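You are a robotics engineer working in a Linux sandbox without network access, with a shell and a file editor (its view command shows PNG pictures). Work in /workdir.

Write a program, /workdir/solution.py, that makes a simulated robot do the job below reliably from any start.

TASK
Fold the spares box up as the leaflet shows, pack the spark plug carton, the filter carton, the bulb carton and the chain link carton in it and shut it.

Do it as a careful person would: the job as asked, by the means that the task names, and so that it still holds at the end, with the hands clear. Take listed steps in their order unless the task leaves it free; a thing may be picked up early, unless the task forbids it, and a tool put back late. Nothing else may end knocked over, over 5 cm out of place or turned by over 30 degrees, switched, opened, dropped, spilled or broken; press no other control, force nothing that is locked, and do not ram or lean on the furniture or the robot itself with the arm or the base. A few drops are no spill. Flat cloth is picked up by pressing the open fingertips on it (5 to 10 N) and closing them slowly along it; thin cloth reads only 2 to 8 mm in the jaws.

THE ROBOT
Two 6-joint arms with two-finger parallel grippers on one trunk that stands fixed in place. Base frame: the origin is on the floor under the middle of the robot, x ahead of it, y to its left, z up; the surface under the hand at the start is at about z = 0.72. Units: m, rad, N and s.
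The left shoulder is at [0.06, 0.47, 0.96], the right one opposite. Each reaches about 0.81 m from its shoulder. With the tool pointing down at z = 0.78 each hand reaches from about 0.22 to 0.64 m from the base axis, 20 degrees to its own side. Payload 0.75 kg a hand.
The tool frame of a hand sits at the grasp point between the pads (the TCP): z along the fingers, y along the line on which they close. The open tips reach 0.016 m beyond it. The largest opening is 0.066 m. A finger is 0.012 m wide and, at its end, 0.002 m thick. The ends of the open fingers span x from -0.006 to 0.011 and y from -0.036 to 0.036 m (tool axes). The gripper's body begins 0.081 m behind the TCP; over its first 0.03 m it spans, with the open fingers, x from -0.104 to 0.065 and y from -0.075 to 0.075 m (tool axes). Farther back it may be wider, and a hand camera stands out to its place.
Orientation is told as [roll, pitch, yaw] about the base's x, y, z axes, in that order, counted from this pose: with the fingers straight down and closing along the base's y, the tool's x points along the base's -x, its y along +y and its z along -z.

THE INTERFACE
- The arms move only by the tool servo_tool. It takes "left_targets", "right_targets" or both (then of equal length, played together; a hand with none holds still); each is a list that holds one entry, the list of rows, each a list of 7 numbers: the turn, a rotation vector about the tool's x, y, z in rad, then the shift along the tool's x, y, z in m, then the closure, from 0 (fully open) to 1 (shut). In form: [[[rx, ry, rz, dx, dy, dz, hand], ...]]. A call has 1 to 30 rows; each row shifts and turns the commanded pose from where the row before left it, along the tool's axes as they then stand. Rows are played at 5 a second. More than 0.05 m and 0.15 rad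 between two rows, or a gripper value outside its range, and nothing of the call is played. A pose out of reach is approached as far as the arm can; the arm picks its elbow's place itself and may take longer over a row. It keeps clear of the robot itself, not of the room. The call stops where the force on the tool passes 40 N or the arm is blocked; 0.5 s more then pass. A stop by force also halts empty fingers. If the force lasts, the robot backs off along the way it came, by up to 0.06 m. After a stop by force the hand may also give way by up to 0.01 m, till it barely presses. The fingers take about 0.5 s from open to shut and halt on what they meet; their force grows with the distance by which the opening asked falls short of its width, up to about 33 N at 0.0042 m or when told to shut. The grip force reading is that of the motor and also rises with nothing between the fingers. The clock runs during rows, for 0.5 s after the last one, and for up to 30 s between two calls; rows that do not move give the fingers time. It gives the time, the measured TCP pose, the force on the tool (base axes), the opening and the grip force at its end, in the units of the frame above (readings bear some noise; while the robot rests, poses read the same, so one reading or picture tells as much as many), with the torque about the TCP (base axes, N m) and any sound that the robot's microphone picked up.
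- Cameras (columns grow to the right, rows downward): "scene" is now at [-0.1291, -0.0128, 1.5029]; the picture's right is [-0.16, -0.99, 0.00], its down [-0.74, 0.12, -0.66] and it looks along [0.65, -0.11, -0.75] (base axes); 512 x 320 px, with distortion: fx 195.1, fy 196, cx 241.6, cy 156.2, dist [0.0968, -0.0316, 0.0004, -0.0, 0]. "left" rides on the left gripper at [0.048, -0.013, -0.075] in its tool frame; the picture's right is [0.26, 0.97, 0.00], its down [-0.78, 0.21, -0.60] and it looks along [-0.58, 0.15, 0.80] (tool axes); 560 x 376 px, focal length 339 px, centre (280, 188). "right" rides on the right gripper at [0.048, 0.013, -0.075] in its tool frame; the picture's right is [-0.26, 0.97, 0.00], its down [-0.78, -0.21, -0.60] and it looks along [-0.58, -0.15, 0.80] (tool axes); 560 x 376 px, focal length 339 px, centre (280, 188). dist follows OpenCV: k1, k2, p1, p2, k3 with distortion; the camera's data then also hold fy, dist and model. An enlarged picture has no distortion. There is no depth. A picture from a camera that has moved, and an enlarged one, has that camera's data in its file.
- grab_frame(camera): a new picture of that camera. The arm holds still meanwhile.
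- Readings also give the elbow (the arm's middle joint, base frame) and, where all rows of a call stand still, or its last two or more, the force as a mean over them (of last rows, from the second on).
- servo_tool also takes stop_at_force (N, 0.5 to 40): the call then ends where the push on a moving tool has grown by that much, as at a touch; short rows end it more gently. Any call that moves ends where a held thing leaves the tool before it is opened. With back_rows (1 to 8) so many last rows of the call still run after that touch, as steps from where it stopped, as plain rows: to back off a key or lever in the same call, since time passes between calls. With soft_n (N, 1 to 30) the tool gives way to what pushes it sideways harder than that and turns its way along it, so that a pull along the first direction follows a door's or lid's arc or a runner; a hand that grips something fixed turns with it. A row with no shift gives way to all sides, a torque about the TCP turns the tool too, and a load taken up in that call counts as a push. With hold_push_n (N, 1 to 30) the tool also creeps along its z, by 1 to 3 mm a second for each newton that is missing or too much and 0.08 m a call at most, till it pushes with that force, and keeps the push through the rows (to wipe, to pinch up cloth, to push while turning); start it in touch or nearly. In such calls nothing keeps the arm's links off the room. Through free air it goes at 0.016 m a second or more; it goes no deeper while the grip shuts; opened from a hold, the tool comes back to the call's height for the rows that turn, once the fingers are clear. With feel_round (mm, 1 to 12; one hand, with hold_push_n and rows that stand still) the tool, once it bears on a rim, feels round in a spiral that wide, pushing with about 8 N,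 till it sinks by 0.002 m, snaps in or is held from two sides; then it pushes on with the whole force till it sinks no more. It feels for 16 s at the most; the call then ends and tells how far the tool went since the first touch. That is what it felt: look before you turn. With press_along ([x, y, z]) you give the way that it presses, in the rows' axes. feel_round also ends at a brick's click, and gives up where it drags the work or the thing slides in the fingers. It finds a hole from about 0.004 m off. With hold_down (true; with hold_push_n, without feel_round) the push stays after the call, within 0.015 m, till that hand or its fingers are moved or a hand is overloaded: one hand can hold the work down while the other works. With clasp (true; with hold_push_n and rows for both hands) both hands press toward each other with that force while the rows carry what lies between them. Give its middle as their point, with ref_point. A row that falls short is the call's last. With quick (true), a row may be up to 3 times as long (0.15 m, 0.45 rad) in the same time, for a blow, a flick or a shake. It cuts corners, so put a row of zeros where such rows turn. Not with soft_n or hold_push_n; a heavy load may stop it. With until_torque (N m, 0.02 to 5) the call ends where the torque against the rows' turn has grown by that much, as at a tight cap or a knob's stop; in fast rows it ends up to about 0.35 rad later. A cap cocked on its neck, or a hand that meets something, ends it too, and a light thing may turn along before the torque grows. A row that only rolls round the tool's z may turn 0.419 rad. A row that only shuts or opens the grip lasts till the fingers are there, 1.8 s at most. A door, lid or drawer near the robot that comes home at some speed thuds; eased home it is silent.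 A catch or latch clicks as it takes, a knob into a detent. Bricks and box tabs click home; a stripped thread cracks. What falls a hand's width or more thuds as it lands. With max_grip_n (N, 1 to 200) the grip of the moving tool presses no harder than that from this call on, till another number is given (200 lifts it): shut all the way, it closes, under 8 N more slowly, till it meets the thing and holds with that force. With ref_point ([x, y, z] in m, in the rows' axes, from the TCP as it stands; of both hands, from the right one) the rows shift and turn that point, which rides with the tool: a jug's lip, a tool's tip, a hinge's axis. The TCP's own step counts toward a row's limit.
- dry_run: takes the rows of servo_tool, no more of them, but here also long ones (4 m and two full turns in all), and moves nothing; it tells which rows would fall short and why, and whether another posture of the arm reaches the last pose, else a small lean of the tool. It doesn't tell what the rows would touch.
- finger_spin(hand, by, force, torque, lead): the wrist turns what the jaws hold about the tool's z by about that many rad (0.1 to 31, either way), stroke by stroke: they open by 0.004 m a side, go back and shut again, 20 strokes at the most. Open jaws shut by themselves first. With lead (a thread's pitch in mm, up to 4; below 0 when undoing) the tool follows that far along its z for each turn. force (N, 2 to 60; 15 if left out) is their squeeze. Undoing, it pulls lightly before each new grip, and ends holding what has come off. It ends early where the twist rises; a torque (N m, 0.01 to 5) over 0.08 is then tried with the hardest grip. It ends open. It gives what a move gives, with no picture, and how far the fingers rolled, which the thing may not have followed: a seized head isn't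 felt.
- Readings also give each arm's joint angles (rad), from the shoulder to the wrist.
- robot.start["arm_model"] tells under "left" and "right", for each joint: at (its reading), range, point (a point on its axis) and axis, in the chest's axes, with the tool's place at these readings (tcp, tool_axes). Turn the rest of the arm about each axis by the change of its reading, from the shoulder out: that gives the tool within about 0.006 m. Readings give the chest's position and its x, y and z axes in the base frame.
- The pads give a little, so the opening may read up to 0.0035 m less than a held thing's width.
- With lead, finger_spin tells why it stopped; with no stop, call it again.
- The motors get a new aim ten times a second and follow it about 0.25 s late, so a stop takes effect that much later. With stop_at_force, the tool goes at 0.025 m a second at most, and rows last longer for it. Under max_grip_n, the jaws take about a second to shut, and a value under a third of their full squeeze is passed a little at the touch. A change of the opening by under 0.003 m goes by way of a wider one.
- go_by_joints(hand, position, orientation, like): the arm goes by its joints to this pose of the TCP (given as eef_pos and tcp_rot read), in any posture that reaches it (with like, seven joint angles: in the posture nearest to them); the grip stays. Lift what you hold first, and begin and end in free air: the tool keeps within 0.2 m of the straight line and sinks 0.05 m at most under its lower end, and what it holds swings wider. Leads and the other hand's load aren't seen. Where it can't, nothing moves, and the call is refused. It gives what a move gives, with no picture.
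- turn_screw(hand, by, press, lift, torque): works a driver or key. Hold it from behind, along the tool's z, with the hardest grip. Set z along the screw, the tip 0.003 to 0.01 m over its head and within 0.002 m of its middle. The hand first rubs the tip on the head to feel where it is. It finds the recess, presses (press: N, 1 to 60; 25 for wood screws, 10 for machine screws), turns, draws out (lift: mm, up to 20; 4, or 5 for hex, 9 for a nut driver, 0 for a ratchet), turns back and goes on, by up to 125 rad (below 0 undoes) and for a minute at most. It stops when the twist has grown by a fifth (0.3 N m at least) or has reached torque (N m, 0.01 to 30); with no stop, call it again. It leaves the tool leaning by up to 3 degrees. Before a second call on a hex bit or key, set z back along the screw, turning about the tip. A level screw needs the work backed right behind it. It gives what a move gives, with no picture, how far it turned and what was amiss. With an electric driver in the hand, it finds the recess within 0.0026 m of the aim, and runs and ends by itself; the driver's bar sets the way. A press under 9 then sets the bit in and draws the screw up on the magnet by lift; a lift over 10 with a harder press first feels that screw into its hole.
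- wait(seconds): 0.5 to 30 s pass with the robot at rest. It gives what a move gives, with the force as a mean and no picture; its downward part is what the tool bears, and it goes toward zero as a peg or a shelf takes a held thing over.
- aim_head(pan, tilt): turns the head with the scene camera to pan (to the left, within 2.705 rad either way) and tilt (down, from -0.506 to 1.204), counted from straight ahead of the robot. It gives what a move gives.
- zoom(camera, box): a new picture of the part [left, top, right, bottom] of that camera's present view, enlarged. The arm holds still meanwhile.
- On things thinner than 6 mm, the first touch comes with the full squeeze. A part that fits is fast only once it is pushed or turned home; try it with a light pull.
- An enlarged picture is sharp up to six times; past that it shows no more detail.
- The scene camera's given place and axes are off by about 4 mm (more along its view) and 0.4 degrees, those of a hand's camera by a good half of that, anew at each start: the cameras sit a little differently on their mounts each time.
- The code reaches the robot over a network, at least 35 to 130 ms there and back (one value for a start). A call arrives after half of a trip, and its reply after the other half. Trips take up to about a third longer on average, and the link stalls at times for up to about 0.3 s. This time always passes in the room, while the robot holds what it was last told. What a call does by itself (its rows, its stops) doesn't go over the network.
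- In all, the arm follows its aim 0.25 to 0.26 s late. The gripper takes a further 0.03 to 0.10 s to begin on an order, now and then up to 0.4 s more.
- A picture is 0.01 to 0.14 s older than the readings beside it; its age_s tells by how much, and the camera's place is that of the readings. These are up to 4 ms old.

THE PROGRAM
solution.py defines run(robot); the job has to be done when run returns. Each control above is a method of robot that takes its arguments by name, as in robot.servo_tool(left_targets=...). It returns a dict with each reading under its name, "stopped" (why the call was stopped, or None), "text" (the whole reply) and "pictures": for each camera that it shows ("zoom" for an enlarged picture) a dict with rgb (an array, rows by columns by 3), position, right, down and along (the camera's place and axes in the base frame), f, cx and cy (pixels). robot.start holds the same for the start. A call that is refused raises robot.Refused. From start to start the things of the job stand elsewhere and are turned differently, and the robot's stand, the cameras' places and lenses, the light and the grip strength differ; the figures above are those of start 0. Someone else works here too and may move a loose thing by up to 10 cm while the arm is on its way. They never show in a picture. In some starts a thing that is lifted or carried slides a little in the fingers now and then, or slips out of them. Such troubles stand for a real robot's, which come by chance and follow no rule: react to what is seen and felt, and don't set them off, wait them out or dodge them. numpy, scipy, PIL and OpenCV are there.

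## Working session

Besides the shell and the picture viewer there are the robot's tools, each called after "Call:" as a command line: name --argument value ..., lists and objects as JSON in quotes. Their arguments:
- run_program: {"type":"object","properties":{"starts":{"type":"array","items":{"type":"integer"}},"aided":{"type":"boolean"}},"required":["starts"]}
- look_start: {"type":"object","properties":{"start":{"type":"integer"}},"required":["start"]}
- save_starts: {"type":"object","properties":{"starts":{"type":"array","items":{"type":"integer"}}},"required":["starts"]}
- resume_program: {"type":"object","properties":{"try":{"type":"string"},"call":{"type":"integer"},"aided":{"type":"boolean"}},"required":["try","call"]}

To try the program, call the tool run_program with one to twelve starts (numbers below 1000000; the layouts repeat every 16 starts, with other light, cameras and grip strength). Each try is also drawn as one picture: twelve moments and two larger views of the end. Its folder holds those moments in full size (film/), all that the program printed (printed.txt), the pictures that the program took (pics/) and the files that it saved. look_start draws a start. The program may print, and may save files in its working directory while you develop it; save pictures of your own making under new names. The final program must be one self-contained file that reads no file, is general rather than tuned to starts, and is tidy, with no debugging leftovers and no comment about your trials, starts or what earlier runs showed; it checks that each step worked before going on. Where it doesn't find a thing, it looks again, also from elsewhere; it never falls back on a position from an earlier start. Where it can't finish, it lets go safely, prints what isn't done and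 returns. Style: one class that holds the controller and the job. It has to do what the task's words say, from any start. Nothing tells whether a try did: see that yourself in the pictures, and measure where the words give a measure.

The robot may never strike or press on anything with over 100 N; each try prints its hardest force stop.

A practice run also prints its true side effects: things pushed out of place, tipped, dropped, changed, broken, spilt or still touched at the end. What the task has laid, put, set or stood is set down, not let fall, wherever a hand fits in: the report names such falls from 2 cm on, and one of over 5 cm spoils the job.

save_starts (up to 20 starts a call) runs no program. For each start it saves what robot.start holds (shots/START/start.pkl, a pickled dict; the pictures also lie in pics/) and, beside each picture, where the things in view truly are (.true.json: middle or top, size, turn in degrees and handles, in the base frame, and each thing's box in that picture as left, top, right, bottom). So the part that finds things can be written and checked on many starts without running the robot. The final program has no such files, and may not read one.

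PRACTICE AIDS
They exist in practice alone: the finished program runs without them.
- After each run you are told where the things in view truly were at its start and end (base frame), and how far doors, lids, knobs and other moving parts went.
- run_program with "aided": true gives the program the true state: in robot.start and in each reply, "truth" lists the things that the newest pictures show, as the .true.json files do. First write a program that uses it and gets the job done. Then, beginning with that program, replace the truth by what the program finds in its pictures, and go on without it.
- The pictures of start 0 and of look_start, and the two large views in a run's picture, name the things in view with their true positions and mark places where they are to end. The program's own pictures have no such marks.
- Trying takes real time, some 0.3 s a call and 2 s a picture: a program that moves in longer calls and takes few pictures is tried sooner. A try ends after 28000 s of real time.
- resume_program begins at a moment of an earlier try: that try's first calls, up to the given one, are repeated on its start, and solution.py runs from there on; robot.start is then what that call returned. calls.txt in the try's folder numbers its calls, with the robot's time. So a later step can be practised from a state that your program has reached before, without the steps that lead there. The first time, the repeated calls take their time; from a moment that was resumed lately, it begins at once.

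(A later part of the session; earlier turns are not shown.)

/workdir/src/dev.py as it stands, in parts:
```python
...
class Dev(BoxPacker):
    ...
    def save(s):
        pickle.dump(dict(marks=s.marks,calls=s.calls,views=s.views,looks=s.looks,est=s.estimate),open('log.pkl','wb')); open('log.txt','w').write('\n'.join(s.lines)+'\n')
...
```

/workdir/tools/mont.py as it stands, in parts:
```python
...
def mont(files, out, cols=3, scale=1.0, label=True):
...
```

Call:
run_program --starts '[96,97,98,99,100,101,102,103,104,105,106,107]' --aided false

```text
start 96: the program ran to its end; ended at 1214 s after 367 calls; force stops 0; side effects: none; picture: runs/065_start96/film.png
truly, at the start (base frame, m): spares box middle [0.462, -0.184, 0.721], turned 158.0 degrees; spark plug carton middle [0.457, 0.035, 0.731], turned -154.0 degrees; spares box inside top [0.461, -0.186, 0.723], turned 158.0 degrees; filter carton middle [0.521, 0.143, 0.731], turned 33.0 degrees; bulb carton middle [0.68, 0.291, 0.73], turned -55.0 degrees; chain link carton middle [0.606, 0.201, 0.729], turned 35.0 degrees; spares box right side middle [0.359, -0.143, 0.721], turned to 0.0 degrees (shut 90.0, open 0.0); spares box right front ear middle [0.396, -0.053, 0.721], turned to -0.0 degrees (shut 90.0, open 0.0); spares box right back ear middle [0.324, -0.232, 0.721], turned to 0.0 degrees (shut 90.0, open 0.0); spares box front wall middle [0.498, -0.096, 0.721], turned to -0.0 degrees (shut 90.0, open 0.0); spares box wall top middle [0.508, -0.07, 0.721], turned to -0.0 degrees (shut 90.0, open 0.0); spares box inner wall middle [0.518, -0.045, 0.721], turned to -0.0 degrees (shut 90.0, open 0.0); spares box back wall middle [0.426, -0.273, 0.721], turned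 to -0.0 degrees (shut 90.0, open 0.0); spares box right lid wing middle [0.299, -0.323, 0.721], turned to 0.0 degrees (shut 90.0, open 0.0); spares box left side middle [0.565, -0.226, 0.721], turned to 0.0 degrees (shut 90.0, open 0.0); spares box left front ear middle [0.601, -0.135, 0.721], turned to -0.0 degrees (shut 90.0, open 0.0)
truly, at the end (base frame, m): spares box middle [0.335, -0.083, 0.721], turned -179.0 degrees; bulb carton middle [0.329, -0.119, 0.733], turned -90.0 degrees
truly, parts that move: spares box right side turns from 90 (shut) to 0 (open) degrees: 0 at the start, 0 to 136.7 on the way, 89.2 at the end; spares box right front ear turns from 90 (shut) to 0 (open) degrees: -0 at the start, -1.3 to 149.6 on the way, 89.6 at the end; spares box right back ear turns from 90 (shut) to 0 (open) degrees: 0 at the start, -3.9 to 138.6 on the way, 89.6 at the end; spares box front wall turns from 90 (shut) to 0 (open) degrees: -0 at the start, -0 to 92.8 on the way, 89.6 at the end; spares box wall top turns from 90 (shut) to 0 (open) degrees: -0 at the start, -0 to 93.6 on the way, 76.5 at the end; spares box inner wall turns from 90 (shut) to 0 (open) degrees: -0 at the start, -0 to 110.6 on the way, 102.4 at the end; spares box back wall turns from 90 (shut) to 0 (open) degrees: -0 at the start, -1.2 to 90.5 on the way, 87.4 at the end; spares box right lid wing turns from 90 (shut) to 0 (open) degrees: 0 at the start, 0 to 164.8 on the way, 95.1 at the end
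The box is folded, packed and shut.

start 97: the program ran to its end; ended at 1229 s after 393 calls; force stops 0; side effects: none; picture: runs/065_start97/film.png
truly, at the start (base frame, m): spares box middle [0.324, -0.259, 0.721], turned 108.0 degrees; spark plug carton middle [0.342, -0.025, 0.731], turned 132.0 degrees; spares box inside top [0.323, -0.259, 0.723], turned 108.0 degrees; filter carton middle [0.444, 0.064, 0.731], turned 170.0 degrees; bulb carton middle [0.539, 0.119, 0.73], turned -125.0 degrees; chain link carton middle [0.615, 0.247, 0.729], turned -96.0 degrees; spares box front wall middle [0.416, -0.23, 0.721], turned to -0.0 degrees (shut 90.0, open 0.0); spares box wall top middle [0.442, -0.221, 0.721], turned to -0.0 degrees (shut 90.0, open 0.0); spares box left front ear middle [0.45, -0.335, 0.721], turned to -0.0 degrees (shut 90.0, open 0.0); spares box inner wall middle [0.467, -0.213, 0.721], turned to 0.0 degrees (shut 90.0, open 0.0); spares box left side middle [0.358, -0.364, 0.721], turned to 0.0 degrees (shut 90.0, open 0.0); spares box right front ear middle [0.384, -0.124, 0.721], turned to -0.0 degrees (shut 90.0, open 0.0); spares box right side middle [0.291, -0.153, 0.721], turned to 0.0 degrees (shut 90.0, open 0.0); spares box back wall middle [0.233, -0.287, 0.721], turned to -0.0 degrees (shut 90.0, open 0.0); spares box left back ear middle [0.267, -0.393, 0.721], turned to 0.0 degrees (shut 90.0, open 0.0); box leaflet middle [0.695, 0.03, 0.853], turned -131.0 degrees
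truly, at the end (base frame, m): spares box middle [0.355, -0.074, 0.721], turned -178.0 degrees; bulb carton middle [0.353, -0.108, 0.733], turned -179.0 degrees
truly, parts that move: spares box front wall turns from 90 (shut) to 0 (open) degrees: -0 at the start, -0.1 to 93.7 on the way, 89.5 at the end; spares box wall top turns from 90 (shut) to 0 (open) degrees: -0 at the start, -0.1 to 97.4 on the way, 80.8 at the end; spares box left front ear turns from 90 (shut) to 0 (open) degrees: -0 at the start, -1.4 to 146.3 on the way, 89.6 at the end; spares box inner wall turns from 90 (shut) to 0 (open) degrees: 0 at the start, -0.3 to 110.1 on the way, 98.2 at the end; spares box left side turns from 90 (shut) to 0 (open) degrees: 0 at the start, 0 to 136.9 on the way, 89.7 at the end; spares box right front ear turns from 90 (shut) to 0 (open) degrees: -0 at the start, -1.5 to 140 on the way, 89.6 at the end; spares box right side turns from 90 (shut) to 0 (open) degrees: 0 at the start, 0 to 137.2 on the way, 90.1 at the end; spares box back wall turns from 90 (shut) to 0 (open) degrees: -0 at the start, -1.2 to 90.5 on the way, 87.4 at the end
The box is folded, packed and shut.

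start 98: the program ran to its end; ended at 1142 s after 356 calls; force stops 0; side effects: none; picture: runs/065_start98/film.png
truly, at the start (base frame, m): spares box middle [0.372, -0.27, 0.721], turned 114.0 degrees; spark plug carton middle [0.615, 0.132, 0.731], turned -135.0 degrees; spares box inside top [0.371, -0.271, 0.723], turned 114.0 degrees; filter carton middle [0.5, 0.016, 0.731], turned 162.0 degrees; bulb carton middle [0.543, 0.188, 0.73], turned 108.0 degrees; chain link carton middle [0.42, 0.072, 0.729], turned 44.0 degrees; spares box front wall middle [0.46, -0.231, 0.721], turned to -0.0 degrees (shut 90.0, open 0.0); spares box right side middle [0.327, -0.169, 0.721], turned to 0.0 degrees (shut 90.0, open 0.0); spares box wall top middle [0.485, -0.22, 0.721], turned to -0.0 degrees (shut 90.0, open 0.0); spares box right front ear middle [0.417, -0.13, 0.721], turned to -0.0 degrees (shut 90.0, open 0.0); spares box back wall middle [0.285, -0.309, 0.721], turned to -0.0 degrees (shut 90.0, open 0.0); spares box inner wall middle [0.509, -0.209, 0.721], turned to -0.0 degrees (shut 90.0, open 0.0); spares box right back ear middle [0.24, -0.208, 0.721], turned to 0.0 degrees (shut 90.0, open 0.0); spares box left side middle [0.417, -0.371, 0.721], turned to 0.0 degrees (shut 90.0, open 0.0); spares box left front ear middle [0.506, -0.332, 0.721], turned to -0.0 degrees (shut 90.0, open 0.0); spares box left back ear middle [0.33, -0.41, 0.721], turned to 0.0 degrees (shut 90.0, open 0.0)
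truly, at the end (base frame, m): spares box middle [0.355, -0.065, 0.721], turned 179.0 degrees; spark plug carton middle [0.307, -0.07, 0.734], turned 89.0 degrees
truly, parts that move: spares box front wall turns from 90 (shut) to 0 (open) degrees: -0 at the start, -0 to 92.7 on the way, 89.6 at the end; spares box right side turns from 90 (shut) to 0 (open) degrees: 0 at the start, 0 to 137.1 on the way, 89.1 at the end; spares box wall top turns from 90 (shut) to 0 (open) degrees: -0 at the start, -0 to 97.3 on the way, 76.3 at the end; spares box right front ear turns from 90 (shut) to 0 (open) degrees: -0 at the start, -1.5 to 145.4 on the way, 89.6 at the end; spares box back wall turns from 90 (shut) to 0 (open) degrees: -0 at the start, -1.3 to 90.5 on the way, 89.6 at the end; spares box inner wall turns from 90 (shut) to 0 (open) degrees: -0 at the start, -0 to 110.2 on the way, 102.6 at the end; spares box right back ear turns from 90 (shut) to 0 (open) degrees: 0 at the start, -4 to 133.9 on the way, 89.6 at the end; spares box left side turns from 90 (shut) to 0 (open) degrees: 0 at the start, 0 to 137.1 on the way, 89.1 at the end
The box is folded, packed and shut.

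start 99: the program ran to its end; ended at 1281 s after 403 calls; force stops 0; side effects: none; picture: runs/065_start99/film.png
truly, at the start (base frame, m): spares box middle [0.29, -0.215, 0.721], turned 115.0 degrees; spark plug carton middle [0.428, 0.02, 0.731], turned 77.0 degrees; spares box inside top [0.288, -0.215, 0.723], turned 115.0 degrees; filter carton middle [0.569, 0.17, 0.731], turned 24.0 degrees; bulb carton middle [0.472, 0.201, 0.73], turned -152.0 degrees; chain link carton middle [0.348, 0.043, 0.729], turned -70.0 degrees; spares box right front ear middle [0.331, -0.073, 0.721], turned to -0.0 degrees (shut 90.0, open 0.0); spares box front wall middle [0.376, -0.174, 0.721], turned to -0.0 degrees (shut 90.0, open 0.0); spares box wall top middle [0.401, -0.162, 0.721], turned to -0.0 degrees (shut 90.0, open 0.0); spares box right side middle [0.243, -0.114, 0.721], turned to 0.0 degrees (shut 90.0, open 0.0); spares box inner wall middle [0.426, -0.151, 0.721], turned to 0.0 degrees (shut 90.0, open 0.0); spares box left front ear middle [0.425, -0.273, 0.721], turned to -0.0 degrees (shut 90.0, open 0.0); spares box back wall middle [0.203, -0.255, 0.721], turned to -0.0 degrees (shut 90.0, open 0.0); spares box left side middle [0.337, -0.315, 0.721], turned to 0.0 degrees (shut 90.0, open 0.0); spares box left back ear middle [0.251, -0.355, 0.721], turned to 0.0 degrees (shut 90.0, open 0.0); box leaflet middle [0.676, 0.053, 0.853], turned -135.0 degrees
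truly, at the end (base frame, m): spares box middle [0.346, -0.077, 0.721], turned -176.0 degrees; filter carton middle [0.392, -0.075, 0.734], turned -87.0 degrees
truly, parts that move: spares box right front ear turns from 90 (shut) to 0 (open) degrees: -0 at the start, -1.3 to 144.9 on the way, 89.6 at the end; spares box front wall turns from 90 (shut) to 0 (open) degrees: -0 at the start, -0 to 92.7 on the way, 89.5 at the end; spares box wall top turns from 90 (shut) to 0 (open) degrees: -0 at the start, -0 to 97.5 on the way, 81.1 at the end; spares box right side turns from 90 (shut) to 0 (open) degrees: 0 at the start, 0 to 136.7 on the way, 89.2 at the end; spares box inner wall turns from 90 (shut) to 0 (open) degrees: 0 at the start, 0 to 105.5 on the way, 97.9 at the end; spares box left front ear turns from 90 (shut) to 0 (open) degrees: -0 at the start, -2.4 to 148.3 on the way, 89.6 at the end; spares box back wall turns from 90 (shut) to 0 (open) degrees: -0 at the start, -1.4 to 90.5 on the way, 89.7 at the end; spares box left side turns from 90 (shut) to 0 (open) degrees: 0 at the start, 0 to 136.9 on the way, 89.2 at the end
The box is folded, packed and shut.

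start 100: the program ran to its end; ended at 1315 s after 403 calls; force stops 0; side effects: none; picture: runs/065_start100/film.png
truly, at the start (base frame, m): spares box middle [0.362, -0.111, 0.721], turned 105.0 degrees; spark plug carton middle [0.506, 0.091, 0.731], turned -42.0 degrees; spares box inside top [0.36, -0.111, 0.723], turned 105.0 degrees; filter carton middle [0.537, 0.165, 0.731], turned 7.0 degrees; bulb carton middle [0.634, 0.23, 0.73], turned 145.0 degrees; chain link carton middle [0.716, 0.31, 0.729], turned 42.0 degrees; spares box right back ear middle [0.242, -0.028, 0.721], turned to 0.0 degrees (shut 90.0, open 0.0); spares box right side middle [0.334, -0.004, 0.721], turned to 0.0 degrees (shut 90.0, open 0.0); spares box back wall middle [0.269, -0.135, 0.721], turned to -0.0 degrees (shut 90.0, open 0.0); spares box lid middle [0.182, -0.158, 0.721], turned to -0.0 degrees (shut 90.0, open 0.0); spares box right front ear middle [0.428, 0.021, 0.721], turned to -0.0 degrees (shut 90.0, open 0.0); spares box front wall middle [0.455, -0.087, 0.721], turned to -0.0 degrees (shut 90.0, open 0.0); spares box left back ear middle [0.298, -0.242, 0.721], turned to 0.0 degrees (shut 90.0, open 0.0); spares box left side middle [0.39, -0.218, 0.721], turned to -0.0 degrees (shut 90.0, open 0.0); spares box wall top middle [0.481, -0.08, 0.721], turned to -0.0 degrees (shut 90.0, open 0.0); spares box left lid wing middle [0.204, -0.256, 0.721], turned to 0.0 degrees (shut 90.0, open 0.0)
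truly, at the end (base frame, m): spares box middle [0.414, -0.044, 0.721], turned -172.0 degrees; chain link carton middle [0.405, -0.024, 0.732], turned 7.0 degrees
truly, parts that move: spares box right back ear turns from 90 (shut) to 0 (open) degrees: 0 at the start, -3.9 to 135.9 on the way, 89.5 at the end; spares box right side turns from 90 (shut) to 0 (open) degrees: 0 at the start, 0 to 136.7 on the way, 89.1 at the end; spares box back wall turns from 90 (shut) to 0 (open) degrees: -0 at the start, -1.3 to 90.5 on the way, 89.2 at the end; spares box lid turns from 90 (shut) to 0 (open) degrees: -0 at the start, -1 to 90.6 on the way, 90.6 at the end; spares box right front ear turns from 90 (shut) to 0 (open) degrees: -0 at the start, -1.3 to 150 on the way, 89.6 at the end; spares box front wall turns from 90 (shut) to 0 (open) degrees: -0 at the start, -0 to 93.3 on the way, 89.6 at the end; spares box left back ear turns from 90 (shut) to 0 (open) degrees: 0 at the start, -3.4 to 137.3 on the way, 89.5 at the end; spares box left side turns from 90 (shut) to 0 (open) degrees: -0 at the start, -0 to 136.2 on the way, 89.1 at the end
The box is folded, packed and shut.

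start 101: the program ran to its end; ended at 1196 s after 382 calls; force stops 0; side effects: none; picture: runs/065_start101/film.png
truly, at the start (base frame, m): spares box middle [0.322, -0.215, 0.721], turned 113.0 degrees; spark plug carton middle [0.456, -0.023, 0.731], turned 132.0 degrees; spares box inside top [0.32, -0.216, 0.723], turned 113.0 degrees; filter carton middle [0.522, 0.072, 0.731], turned -119.0 degrees; bulb carton middle [0.657, 0.146, 0.73], turned -105.0 degrees; chain link carton middle [0.553, -0.005, 0.729], turned -45.0 degrees; spares box front wall middle [0.41, -0.178, 0.721], turned to -0.0 degrees (shut 90.0, open 0.0); spares box left side middle [0.365, -0.317, 0.721], turned to -0.0 degrees (shut 90.0, open 0.0); spares box wall top middle [0.435, -0.167, 0.721], turned to -0.0 degrees (shut 90.0, open 0.0); spares box left front ear middle [0.455, -0.279, 0.721], turned to -0.0 degrees (shut 90.0, open 0.0); spares box back wall middle [0.234, -0.253, 0.721], turned to -0.0 degrees (shut 90.0, open 0.0); spares box inner wall middle [0.46, -0.157, 0.721], turned to -0.0 degrees (shut 90.0, open 0.0); spares box right side middle [0.278, -0.114, 0.721], turned to -0.0 degrees (shut 90.0, open 0.0); spares box left back ear middle [0.277, -0.354, 0.721], turned to 0.0 degrees (shut 90.0, open 0.0); spares box right front ear middle [0.368, -0.076, 0.721], turned to -0.0 degrees (shut 90.0, open 0.0)
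truly, at the end (base frame, m): spares box middle [0.411, -0.058, 0.721], turned -179.0 degrees; bulb carton middle [0.406, -0.092, 0.733], turned -179.0 degrees
truly, parts that move: spares box front wall turns from 90 (shut) to 0 (open) degrees: -0 at the start, -0.1 to 92.5 on the way, 89.4 at the end; spares box left side turns from 90 (shut) to 0 (open) degrees: -0 at the start, -0 to 136.6 on the way, 89.2 at the end; spares box wall top turns from 90 (shut) to 0 (open) degrees: -0 at the start, -0 to 97.4 on the way, 84.1 at the end; spares box left front ear turns from 90 (shut) to 0 (open) degrees: -0 at the start, -1.2 to 146.4 on the way, 89.6 at the end; spares box back wall turns from 90 (shut) to 0 (open) degrees: -0 at the start, -1.2 to 90.6 on the way, 87.3 at the end; spares box inner wall turns from 90 (shut) to 0 (open) degrees: -0 at the start, -0 to 110.9 on the way, 95 at the end; spares box right side turns from 90 (shut) to 0 (open) degrees: -0 at the start, -0 to 137.4 on the way, 89.3 at the end; spares box left back ear turns from 90 (shut) to 0 (open) degrees: 0 at the start, -3.5 to 149.4 on the way, 89.4 at the end
The box is folded, packed and shut.

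start 102: the program ran to its end; ended at 1283 s after 393 calls; force stops 0; side effects: none; picture: runs/065_start102/film.png
truly, at the start (base frame, m): spares box middle [0.265, -0.197, 0.721], turned 127.0 degrees; spark plug carton middle [0.312, 0.063, 0.731], turned -61.0 degrees; spares box inside top [0.264, -0.198, 0.723], turned 127.0 degrees; filter carton middle [0.419, 0.124, 0.731], turned 42.0 degrees; bulb carton middle [0.505, 0.262, 0.73], turned -142.0 degrees; chain link carton middle [0.425, 0.223, 0.729], turned -63.0 degrees; spares box wall top middle [0.364, -0.124, 0.721], turned to -0.0 degrees (shut 90.0, open 0.0); spares box inner wall middle [0.386, -0.108, 0.721], turned to 0.0 degrees (shut 90.0, open 0.0); spares box front wall middle [0.342, -0.14, 0.721], turned to -0.0 degrees (shut 90.0, open 0.0); spares box left front ear middle [0.41, -0.228, 0.721], turned to -0.0 degrees (shut 90.0, open 0.0); spares box right front ear middle [0.278, -0.051, 0.721], turned to -0.0 degrees (shut 90.0, open 0.0); spares box left side middle [0.332, -0.286, 0.721], turned to 0.0 degrees (shut 90.0, open 0.0); box leaflet middle [0.613, 0.09, 0.853], turned -138.0 degrees; spares box right side middle [0.199, -0.109, 0.721], turned to 0.0 degrees (shut 90.0, open 0.0); spares box back wall middle [0.189, -0.255, 0.721], turned to -0.0 degrees (shut 90.0, open 0.0); spares box left back ear middle [0.255, -0.343, 0.721], turned to 0.0 degrees (shut 90.0, open 0.0)
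truly, at the end (base frame, m): bulb carton middle [0.294, -0.161, 0.733], turned 93.0 degrees
truly, parts that move: spares box wall top turns from 90 (shut) to 0 (open) degrees: -0 at the start, -0 to 97.3 on the way, 80 at the end; spares box inner wall turns from 90 (shut) to 0 (open) degrees: 0 at the start, 0 to 109.9 on the way, 99.1 at the end; spares box front wall turns from 90 (shut) to 0 (open) degrees: -0 at the start, -0 to 91.6 on the way, 89.5 at the end; spares box left front ear turns from 90 (shut) to 0 (open) degrees: -0 at the start, -1.2 to 141.6 on the way, 89.6 at the end; spares box right front ear turns from 90 (shut) to 0 (open) degrees: -0 at the start, -1.1 to 150.4 on the way, 89.6 at the end; spares box left side turns from 90 (shut) to 0 (open) degrees: 0 at the start, 0 to 136.7 on the way, 89.2 at the end; spares box right side turns from 90 (shut) to 0 (open) degrees: 0 at the start, 0 to 136.3 on the way, 89.2 at the end; spares box back wall turns from 90 (shut) to 0 (open) degrees: -0 at the start, -1.7 to 90.5 on the way, 88.2 at the end
The box is folded, packed and shut.

start 103: the program ran to its end; ended at 1242 s after 394 calls; force stops 0; side effects: none; picture: runs/065_start103/film.png
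truly, at the start (base frame, m): spares box middle [0.363, -0.183, 0.721], turned 166.0 degrees; spark plug carton middle [0.53, 0.109, 0.731], turned -149.0 degrees; spares box inside top [0.363, -0.184, 0.723], turned 166.0 degrees; filter carton middle [0.582, 0.08, 0.731], turned 47.0 degrees; bulb carton middle [0.396, 0.074, 0.73], turned 158.0 degrees; chain link carton middle [0.566, 0.208, 0.729], turned 38.0 degrees; spares box front wall middle [0.385, -0.09, 0.721], turned to -0.0 degrees (shut 90.0, open 0.0); spares box right side middle [0.255, -0.157, 0.721], turned to 0.0 degrees (shut 90.0, open 0.0); spares box right front ear middle [0.278, -0.062, 0.721], turned to -0.0 degrees (shut 90.0, open 0.0); spares box wall top middle [0.392, -0.063, 0.721], turned to -0.0 degrees (shut 90.0, open 0.0); spares box inner wall middle [0.398, -0.037, 0.721], turned to 0.0 degrees (shut 90.0, open 0.0); spares box back wall middle [0.34, -0.276, 0.721], turned to -0.0 degrees (shut 90.0, open 0.0); spares box right back ear middle [0.233, -0.249, 0.721], turned to 0.0 degrees (shut 90.0, open 0.0); spares box left side middle [0.47, -0.209, 0.721], turned to 0.0 degrees (shut 90.0, open 0.0); spares box left front ear middle [0.493, -0.114, 0.721], turned to -0.0 degrees (shut 90.0, open 0.0); spares box left back ear middle [0.448, -0.301, 0.721], turned to 0.0 degrees (shut 90.0, open 0.0)
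truly, at the end (base frame, m): spares box middle [0.367, -0.061, 0.721], turned -176.0 degrees; spares box inside top [0.367, -0.063, 0.723], turned -176.0 degrees; filter carton middle [0.411, -0.059, 0.734], turned -80.0 degrees; chain link carton middle [0.363, -0.05, 0.732], turned -85.0 degrees
truly, parts that move: spares box front wall turns from 90 (shut) to 0 (open) degrees: -0 at the start, -0 to 92.2 on the way, 89.4 at the end; spares box right side turns from 90 (shut) to 0 (open) degrees: 0 at the start, 0 to 137 on the way, 88.9 at the end; spares box right front ear turns from 90 (shut) to 0 (open) degrees: -0 at the start, -1.9 to 142.2 on the way, 89.6 at the end; spares box wall top turns from 90 (shut) to 0 (open) degrees: -0 at the start, -0 to 96.5 on the way, 82.2 at the end; spares box inner wall turns from 90 (shut) to 0 (open) degrees: 0 at the start, 0 to 110.2 on the way, 96.9 at the end; spares box back wall turns from 90 (shut) to 0 (open) degrees: -0 at the start, -1.4 to 90.5 on the way, 88.5 at the end; spares box right back ear turns from 90 (shut) to 0 (open) degrees: 0 at the start, -4 to 139.1 on the way, 89.5 at the end; spares box left side turns from 90 (shut) to 0 (open) degrees: 0 at the start, 0 to 137.3 on the way, 89 at the end
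The box is folded, packed and shut.

start 104: the program ran to its end; ended at 1220 s after 370 calls; force stops 0; side effects: none; picture: runs/065_start104/film.png
truly, at the start (base frame, m): spares box middle [0.368, -0.262, 0.721], turned 147.0 degrees; spark plug carton middle [0.537, 0.105, 0.731], turned 174.0 degrees; spares box inside top [0.367, -0.263, 0.723], turned 147.0 degrees; filter carton middle [0.611, 0.165, 0.731], turned -70.0 degrees; bulb carton middle [0.465, 0.058, 0.73], turned -25.0 degrees; chain link carton middle [0.577, 0.236, 0.729], turned 66.0 degrees; spares box right front ear middle [0.329, -0.12, 0.721], turned to -0.0 degrees (shut 90.0, open 0.0); spares box right side middle [0.275, -0.201, 0.721], turned to 0.0 degrees (shut 90.0, open 0.0); spares box front wall middle [0.42, -0.182, 0.721], turned to -0.0 degrees (shut 90.0, open 0.0); spares box wall top middle [0.436, -0.159, 0.721], turned to -0.0 degrees (shut 90.0, open 0.0); spares box inner wall middle [0.45, -0.136, 0.721], turned to 0.0 degrees (shut 90.0, open 0.0); spares box right back ear middle [0.223, -0.28, 0.721], turned to 0.0 degrees (shut 90.0, open 0.0); spares box back wall middle [0.315, -0.342, 0.721], turned to -0.0 degrees (shut 90.0, open 0.0); spares box left front ear middle [0.514, -0.241, 0.721], turned to -0.0 degrees (shut 90.0, open 0.0); spares box left side middle [0.46, -0.323, 0.721], turned to 0.0 degrees (shut 90.0, open 0.0); spares box left back ear middle [0.408, -0.402, 0.721], turned to 0.0 degrees (shut 90.0, open 0.0)
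truly, at the end (base frame, m): spares box middle [0.351, -0.066, 0.721], turned -176.0 degrees; chain link carton middle [0.344, -0.047, 0.732], turned 4.0 degrees
truly, parts that move: spares box right front ear turns from 90 (shut) to 0 (open) degrees: -0 at the start, -1.6 to 141.6 on the way, 89.6 at the end; spares box right side turns from 90 (shut) to 0 (open) degrees: 0 at the start, 0 to 137.2 on the way, 89.3 at the end; spares box front wall turns from 90 (shut) to 0 (open) degrees: -0 at the start, -0 to 91.7 on the way, 89.5 at the end; spares box wall top turns from 90 (shut) to 0 (open) degrees: -0 at the start, -0 to 96.9 on the way, 81.4 at the end; spares box inner wall turns from 90 (shut) to 0 (open) degrees: 0 at the start, 0 to 110.4 on the way, 97.7 at the end; spares box right back ear turns from 90 (shut) to 0 (open) degrees: 0 at the start, -4.1 to 139.2 on the way, 89.5 at the end; spares box back wall turns from 90 (shut) to 0 (open) degrees: -0 at the start, -1.3 to 90.5 on the way, 88.3 at the end; spares box left front ear turns from 90 (shut) to 0 (open) degrees: -0 at the start, -2 to 149.7 on the way, 89.6 at the end
The box is folded, packed and shut.

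start 105: the program ran to its end; ended at 1184 s after 370 calls; force stops 0; side effects: none; picture: runs/065_start105/film.png
truly, at the start (base frame, m): spares box middle [0.398, -0.249, 0.721], turned 130.0 degrees; spark plug carton middle [0.655, 0.255, 0.731], turned 82.0 degrees; spares box inside top [0.397, -0.25, 0.723], turned 130.0 degrees; filter carton middle [0.399, 0.018, 0.731], turned 152.0 degrees; bulb carton middle [0.585, 0.215, 0.73], turned 141.0 degrees; chain link carton middle [0.505, 0.034, 0.729], turned -133.0 degrees; spares box right side middle [0.327, -0.164, 0.721], turned to 0.0 degrees (shut 90.0, open 0.0); spares box right front ear middle [0.401, -0.101, 0.721], turned to -0.0 degrees (shut 90.0, open 0.0); spares box front wall middle [0.471, -0.187, 0.721], turned to -0.0 degrees (shut 90.0, open 0.0); spares box wall top middle [0.492, -0.169, 0.721], turned to -0.0 degrees (shut 90.0, open 0.0); spares box right back ear middle [0.254, -0.226, 0.721], turned to 0.0 degrees (shut 90.0, open 0.0); spares box inner wall middle [0.513, -0.151, 0.721], turned to 0.0 degrees (shut 90.0, open 0.0); spares box back wall middle [0.325, -0.31, 0.721], turned to -0.0 degrees (shut 90.0, open 0.0); spares box left side middle [0.47, -0.333, 0.721], turned to 0.0 degrees (shut 90.0, open 0.0); spares box left front ear middle [0.544, -0.27, 0.721], turned to -0.0 degrees (shut 90.0, open 0.0); spares box left back ear middle [0.397, -0.394, 0.721], turned to 0.0 degrees (shut 90.0, open 0.0)
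truly, at the end (base frame, m): spares box middle [0.33, -0.096, 0.721], turned -178.0 degrees; spark plug carton middle [0.279, -0.1, 0.734], turned 90.0 degrees
truly, parts that move: spares box right side turns from 90 (shut) to 0 (open) degrees: 0 at the start, 0 to 136.9 on the way, 89.5 at the end; spares box right front ear turns from 90 (shut) to 0 (open) degrees: -0 at the start, -1.4 to 147.1 on the way, 89.6 at the end; spares box front wall turns from 90 (shut) to 0 (open) degrees: -0 at the start, -0 to 94.2 on the way, 89.5 at the end; spares box wall top turns from 90 (shut) to 0 (open) degrees: -0 at the start, -0 to 96.6 on the way, 79.6 at the end; spares box right back ear turns from 90 (shut) to 0 (open) degrees: 0 at the start, -3.9 to 138.9 on the way, 89.4 at the end; spares box inner wall turns from 90 (shut) to 0 (open) degrees: 0 at the start, 0 to 110.1 on the way, 99.4 at the end; spares box back wall turns from 90 (shut) to 0 (open) degrees: -0 at the start, -1.2 to 90.5 on the way, 88.1 at the end; spares box left side turns from 90 (shut) to 0 (open) degrees: 0 at the start, 0 to 137 on the way, 89.5 at the end
The box is folded, packed and shut.

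start 106: the program ran to its end; ended at 1185 s after 377 calls; force stops 0; side effects: none; picture: runs/065_start106/film.png
truly, at the start (base frame, m): spares box middle [0.308, -0.108, 0.721], turned 153.0 degrees; spark plug carton middle [0.428, 0.105, 0.731], turned 58.0 degrees; spares box inside top [0.307, -0.11, 0.723], turned 153.0 degrees; filter carton middle [0.488, 0.177, 0.731], turned 163.0 degrees; bulb carton middle [0.56, 0.134, 0.73], turned -32.0 degrees; chain link carton middle [0.531, 0.263, 0.729], turned -117.0 degrees; spares box left side middle [0.407, -0.159, 0.721], turned to 0.0 degrees (shut 90.0, open 0.0); spares box front wall middle [0.352, -0.023, 0.721], turned to -0.0 degrees (shut 90.0, open 0.0); spares box back wall middle [0.265, -0.193, 0.721], turned to -0.0 degrees (shut 90.0, open 0.0); spares box wall top middle [0.365, 0.002, 0.721], turned to -0.0 degrees (shut 90.0, open 0.0); spares box left front ear middle [0.451, -0.072, 0.721], turned to -0.0 degrees (shut 90.0, open 0.0); spares box left back ear middle [0.363, -0.243, 0.721], turned to 0.0 degrees (shut 90.0, open 0.0); spares box right side middle [0.21, -0.057, 0.721], turned to 0.0 degrees (shut 90.0, open 0.0); spares box inner wall middle [0.377, 0.026, 0.721], turned to 0.0 degrees (shut 90.0, open 0.0); spares box right front ear middle [0.254, 0.029, 0.721], turned to -0.0 degrees (shut 90.0, open 0.0); spares box lid middle [0.223, -0.274, 0.721], turned to -0.0 degrees (shut 90.0, open 0.0)
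truly, at the end (base frame, m): spares box middle [0.365, -0.052, 0.721], turned -171.0 degrees; chain link carton middle [0.357, -0.033, 0.732], turned 100.0 degrees
truly, parts that move: spares box left side turns from 90 (shut) to 0 (open) degrees: 0 at the start, 0 to 137.3 on the way, 89.3 at the end; spares box front wall turns from 90 (shut) to 0 (open) degrees: -0 at the start, -0.1 to 93.4 on the way, 89.4 at the end; spares box back wall turns from 90 (shut) to 0 (open) degrees: -0 at the start, -1.2 to 90.5 on the way, 90 at the end; spares box wall top turns from 90 (shut) to 0 (open) degrees: -0 at the start, -0 to 89.6 on the way, 83.8 at the end; spares box left front ear turns from 90 (shut) to 0 (open) degrees: -0 at the start, -1.6 to 143.1 on the way, 89.6 at the end; spares box left back ear turns from 90 (shut) to 0 (open) degrees: 0 at the start, -3.8 to 140 on the way, 89.6 at the end; spares box right side turns from 90 (shut) to 0 (open) degrees: 0 at the start, 0 to 137.1 on the way, 89.3 at the end; spares box inner wall turns from 90 (shut) to 0 (open) degrees: 0 at the start, 0 to 111.3 on the way, 95.3 at the end
The box is folded, packed and shut.

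start 107: the program ran to its end; ended at 1230 s after 368 calls; force stops 0; side effects: none; picture: runs/065_start107/film.png
truly, at the start (base frame, m): spares box middle [0.389, -0.078, 0.721], turned 121.0 degrees; spark plug carton middle [0.49, 0.171, 0.731], turned -122.0 degrees; spares box inside top [0.388, -0.079, 0.723], turned 121.0 degrees; filter carton middle [0.587, 0.135, 0.731], turned 105.0 degrees; bulb carton middle [0.659, 0.181, 0.73], turned 16.0 degrees; chain link carton middle [0.605, 0.259, 0.729], turned -91.0 degrees; spares box back wall middle [0.307, -0.127, 0.721], turned to -0.0 degrees (shut 90.0, open 0.0); spares box right side middle [0.332, 0.017, 0.721], turned to -0.0 degrees (shut 90.0, open 0.0); spares box right back ear middle [0.251, -0.033, 0.721], turned to 0.0 degrees (shut 90.0, open 0.0); spares box front wall middle [0.471, -0.028, 0.721], turned to -0.0 degrees (shut 90.0, open 0.0); spares box right front ear middle [0.416, 0.067, 0.721], turned to -0.0 degrees (shut 90.0, open 0.0); spares box left side middle [0.447, -0.172, 0.721], turned to 0.0 degrees (shut 90.0, open 0.0); spares box wall top middle [0.495, -0.014, 0.721], turned to -0.0 degrees (shut 90.0, open 0.0); spares box left back ear middle [0.365, -0.222, 0.721], turned to 0.0 degrees (shut 90.0, open 0.0); spares box lid middle [0.23, -0.174, 0.721], turned to -0.0 degrees (shut 90.0, open 0.0); spares box inner wall middle [0.518, 0.0, 0.721], turned to -0.0 degrees (shut 90.0, open 0.0)
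truly, at the end (base frame, m): spares box middle [0.362, -0.037, 0.721], turned -174.0 degrees; chain link carton middle [0.356, -0.02, 0.732], turned -84.0 degrees; spares box wall top middle [0.354, 0.031, 0.77], turned to 83.1 degrees (shut 90.0, open 0.0)
truly, parts that move: spares box back wall turns from 90 (shut) to 0 (open) degrees: -0 at the start, -1.2 to 90.5 on the way, 87.5 at the end; spares box right side turns from 90 (shut) to 0 (open) degrees: -0 at the start, -0 to 136.3 on the way, 89.5 at the end; spares box right back ear turns from 90 (shut) to 0 (open) degrees: 0 at the start, -4 to 140.2 on the way, 89.4 at the end; spares box front wall turns from 90 (shut) to 0 (open) degrees: -0 at the start, -0 to 93 on the way, 89.4 at the end; spares box right front ear turns from 90 (shut) to 0 (open) degrees: -0 at the start, -1.1 to 145.6 on the way, 89.6 at the end; spares box left side turns from 90 (shut) to 0 (open) degrees: 0 at the start, 0 to 136.2 on the way, 89.5 at the end; spares box wall top turns from 90 (shut) to 0 (open) degrees: -0 at the start, -0 to 93.9 on the way, 83.1 at the end; spares box left back ear turns from 90 (shut) to 0 (open) degrees: 0 at the start, -3.4 to 140.3 on the way, 89.4 at the end
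The box is folded, packed and shut.
```

```bash
cd /workdir; ls runs/065_start103/pics | tail -14; ls runs/065_start103/film; cat tools/mont.py; tail -12 runs/065_start103/calls.txt | cut -c1-200
```

```text
419_right.json
419_right.png
423_zoom.json
423_zoom.png
426_zoom.json
426_zoom.png
442_zoom.json
442_zoom.png
443_right.json
443_right.png
444_zoom.json
444_zoom.png
445_right.json
445_right.png
00_0s.png
01_44s.png
02_85s.png
03_112s.png
04_181s.png
05_282s.png
06_405s.png
07_564s.png
08_796s.png
09_931s.png
10_1093s.png
11_1242s.png
import sys
from PIL import Image, ImageDraw
def mont(files, out, cols=3, scale=1.0, label=True):
    ims=[Image.open(f).convert('RGB') for f in files]
    w=int(max(i.width for i in ims)*scale); h=int(max(i.height for i in ims)*scale)
    rows=(len(ims)+cols-1)//cols
    M=Image.new('RGB',(w*cols,h*rows))
    for k,(i,f) in enumerate(zip(ims,files)):
        i=i.resize((int(i.width*scale),int(i.height*scale)),Image.LANCZOS)
        if label:
            d=ImageDraw.Draw(i); t='/'.join(f.split('/')[-3::2]); d.rectangle([0,0,6*len(t)+4,12],fill=(0,0,0)); d.text((2,0),t,fill=(255,255,0))
        M.paste(i,((k%cols)*w,(k//cols)*h))
    M.save(out)
if __name__=='__main__':
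    mont(sys.argv[4:],sys.argv[1],int(sys.argv[2]),float(sys.argv[3]))
383 1193.5 s servo_tool
384 1205.2 s servo_tool
385 1207.2 s servo_tool
386 1213.3 s servo_tool
387 1217.7 s servo_tool
388 1224.0 s servo_tool
389 1224.1 s zoom
390 1224.1 s grab_frame
391 1235.3 s zoom
392 1235.3 s grab_frame
393 1241.6 s servo_tool
394 1242.3 s servo_tool
```

```bash
cd /workdir && cat > tools/ends.sh <<'EOF'
#!/bin/bash
# ends.sh RUN OUT starts... : last zoom and right-hand picture of each
r=$1; o=$2; shift; shift; f=""
for s in $@; do f="$f $(ls runs/${r}_start$s/pics/*zoom.png | tail -1) $(ls runs/${r}_start$s/pics/*right.png | tail -1)"; done
python tools/mont.py $o 4 0.85 $f
EOF
sh tools/ends.sh 065 tmp/m.png 96 97 98 99 100 101; sh tools/ends.sh 065 tmp/m2.png 102 103 104 105 106 107
```

```text
(no output)
```

View /workdir/tmp/m.png

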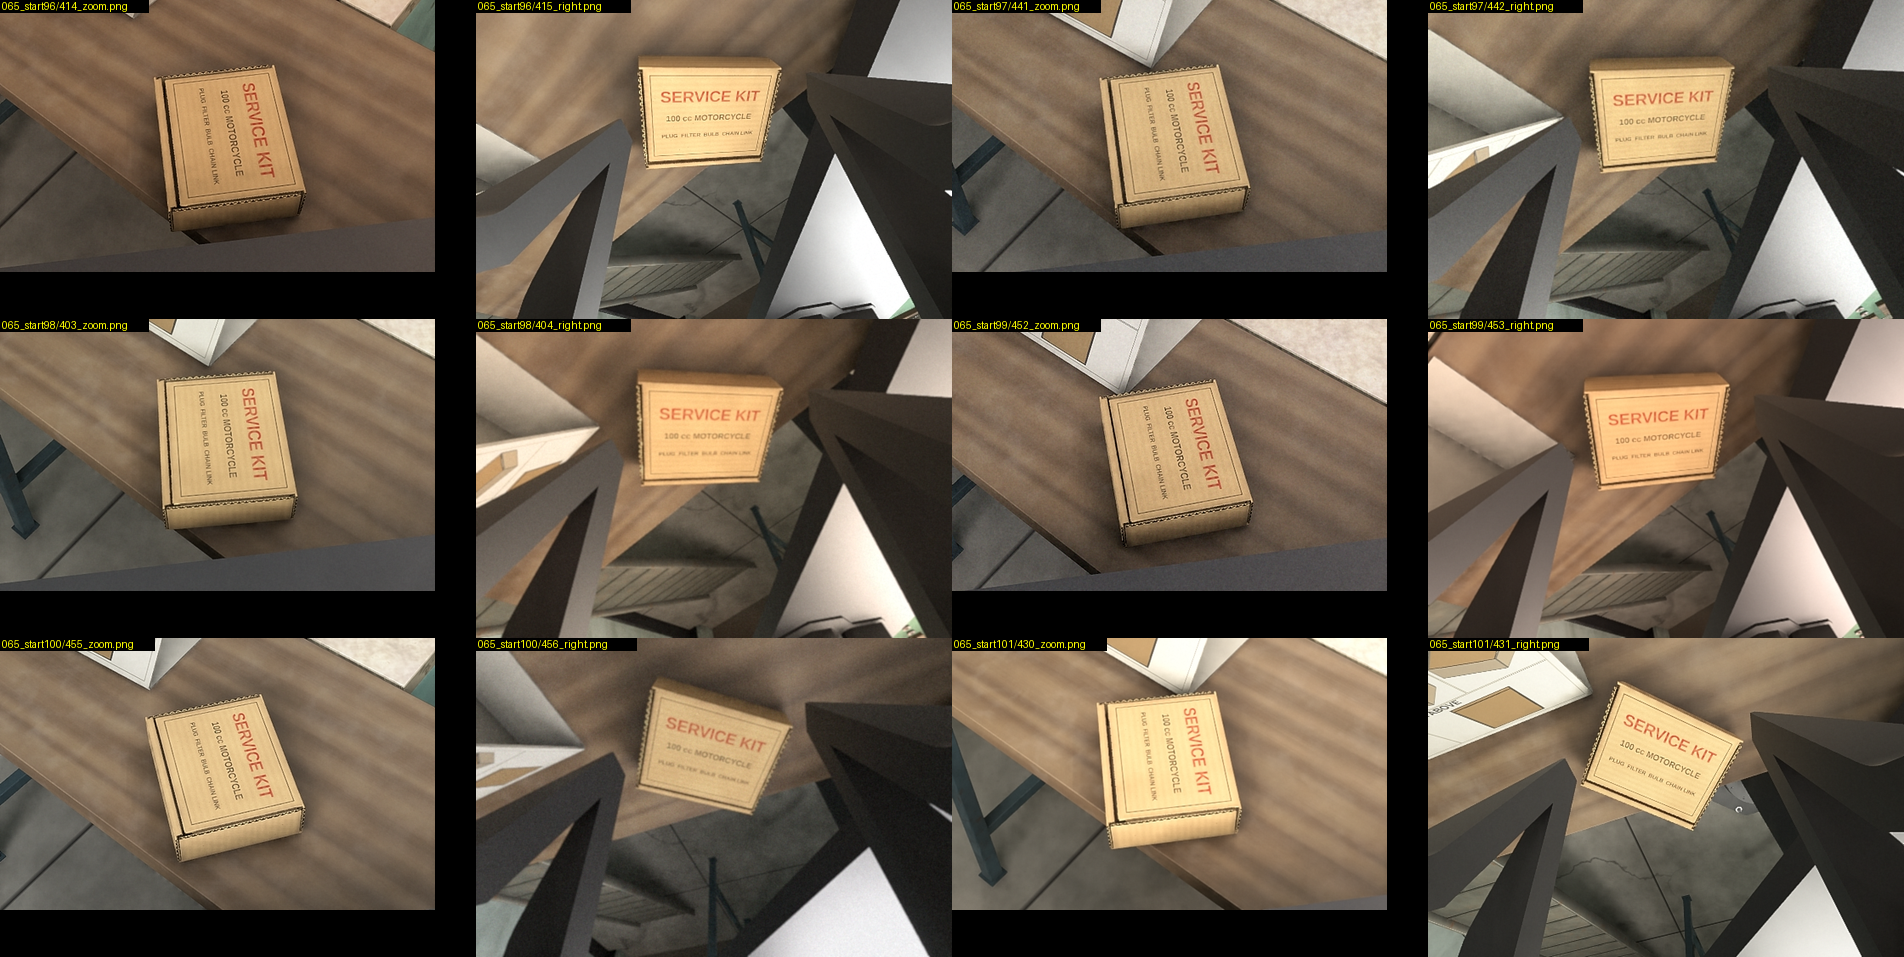

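View /workdir/tmp/m2.png

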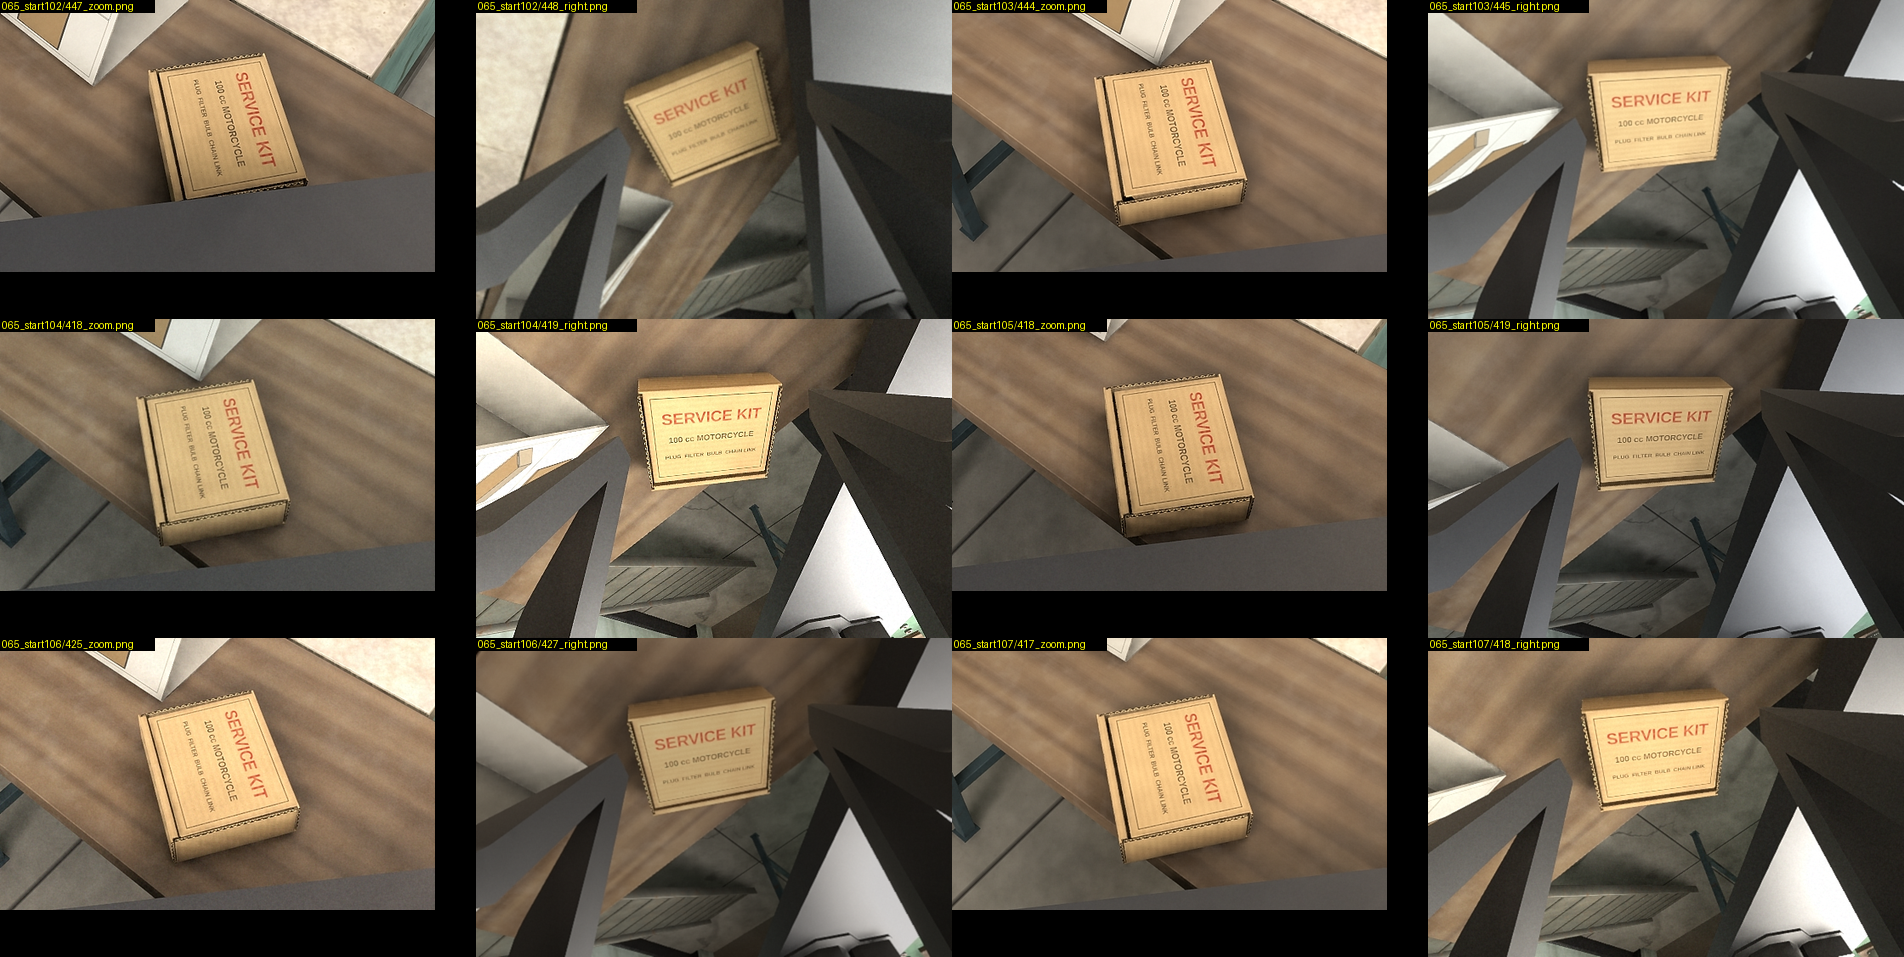

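```bash
cd /workdir && python - <<'EOF'
from PIL import Image
import glob
ims=[]
for s in (103,102,104):
    f=sorted(glob.glob(f'runs/065_start{s}/pics/*zoom.png'))[-1]
    i=Image.open(f).convert('RGB').crop((130,40,390,290)).resize((624,600),Image.LANCZOS); ims.append(i)
M=Image.new('RGB',(624*3,600))
for k,i in enumerate(ims): M.paste(i,(624*k,0))
M.save('tmp/m.png')
print(Image.open('runs/065_start103/film/11_1242s.png').size)
EOF
```

```text
(640, 400)
```

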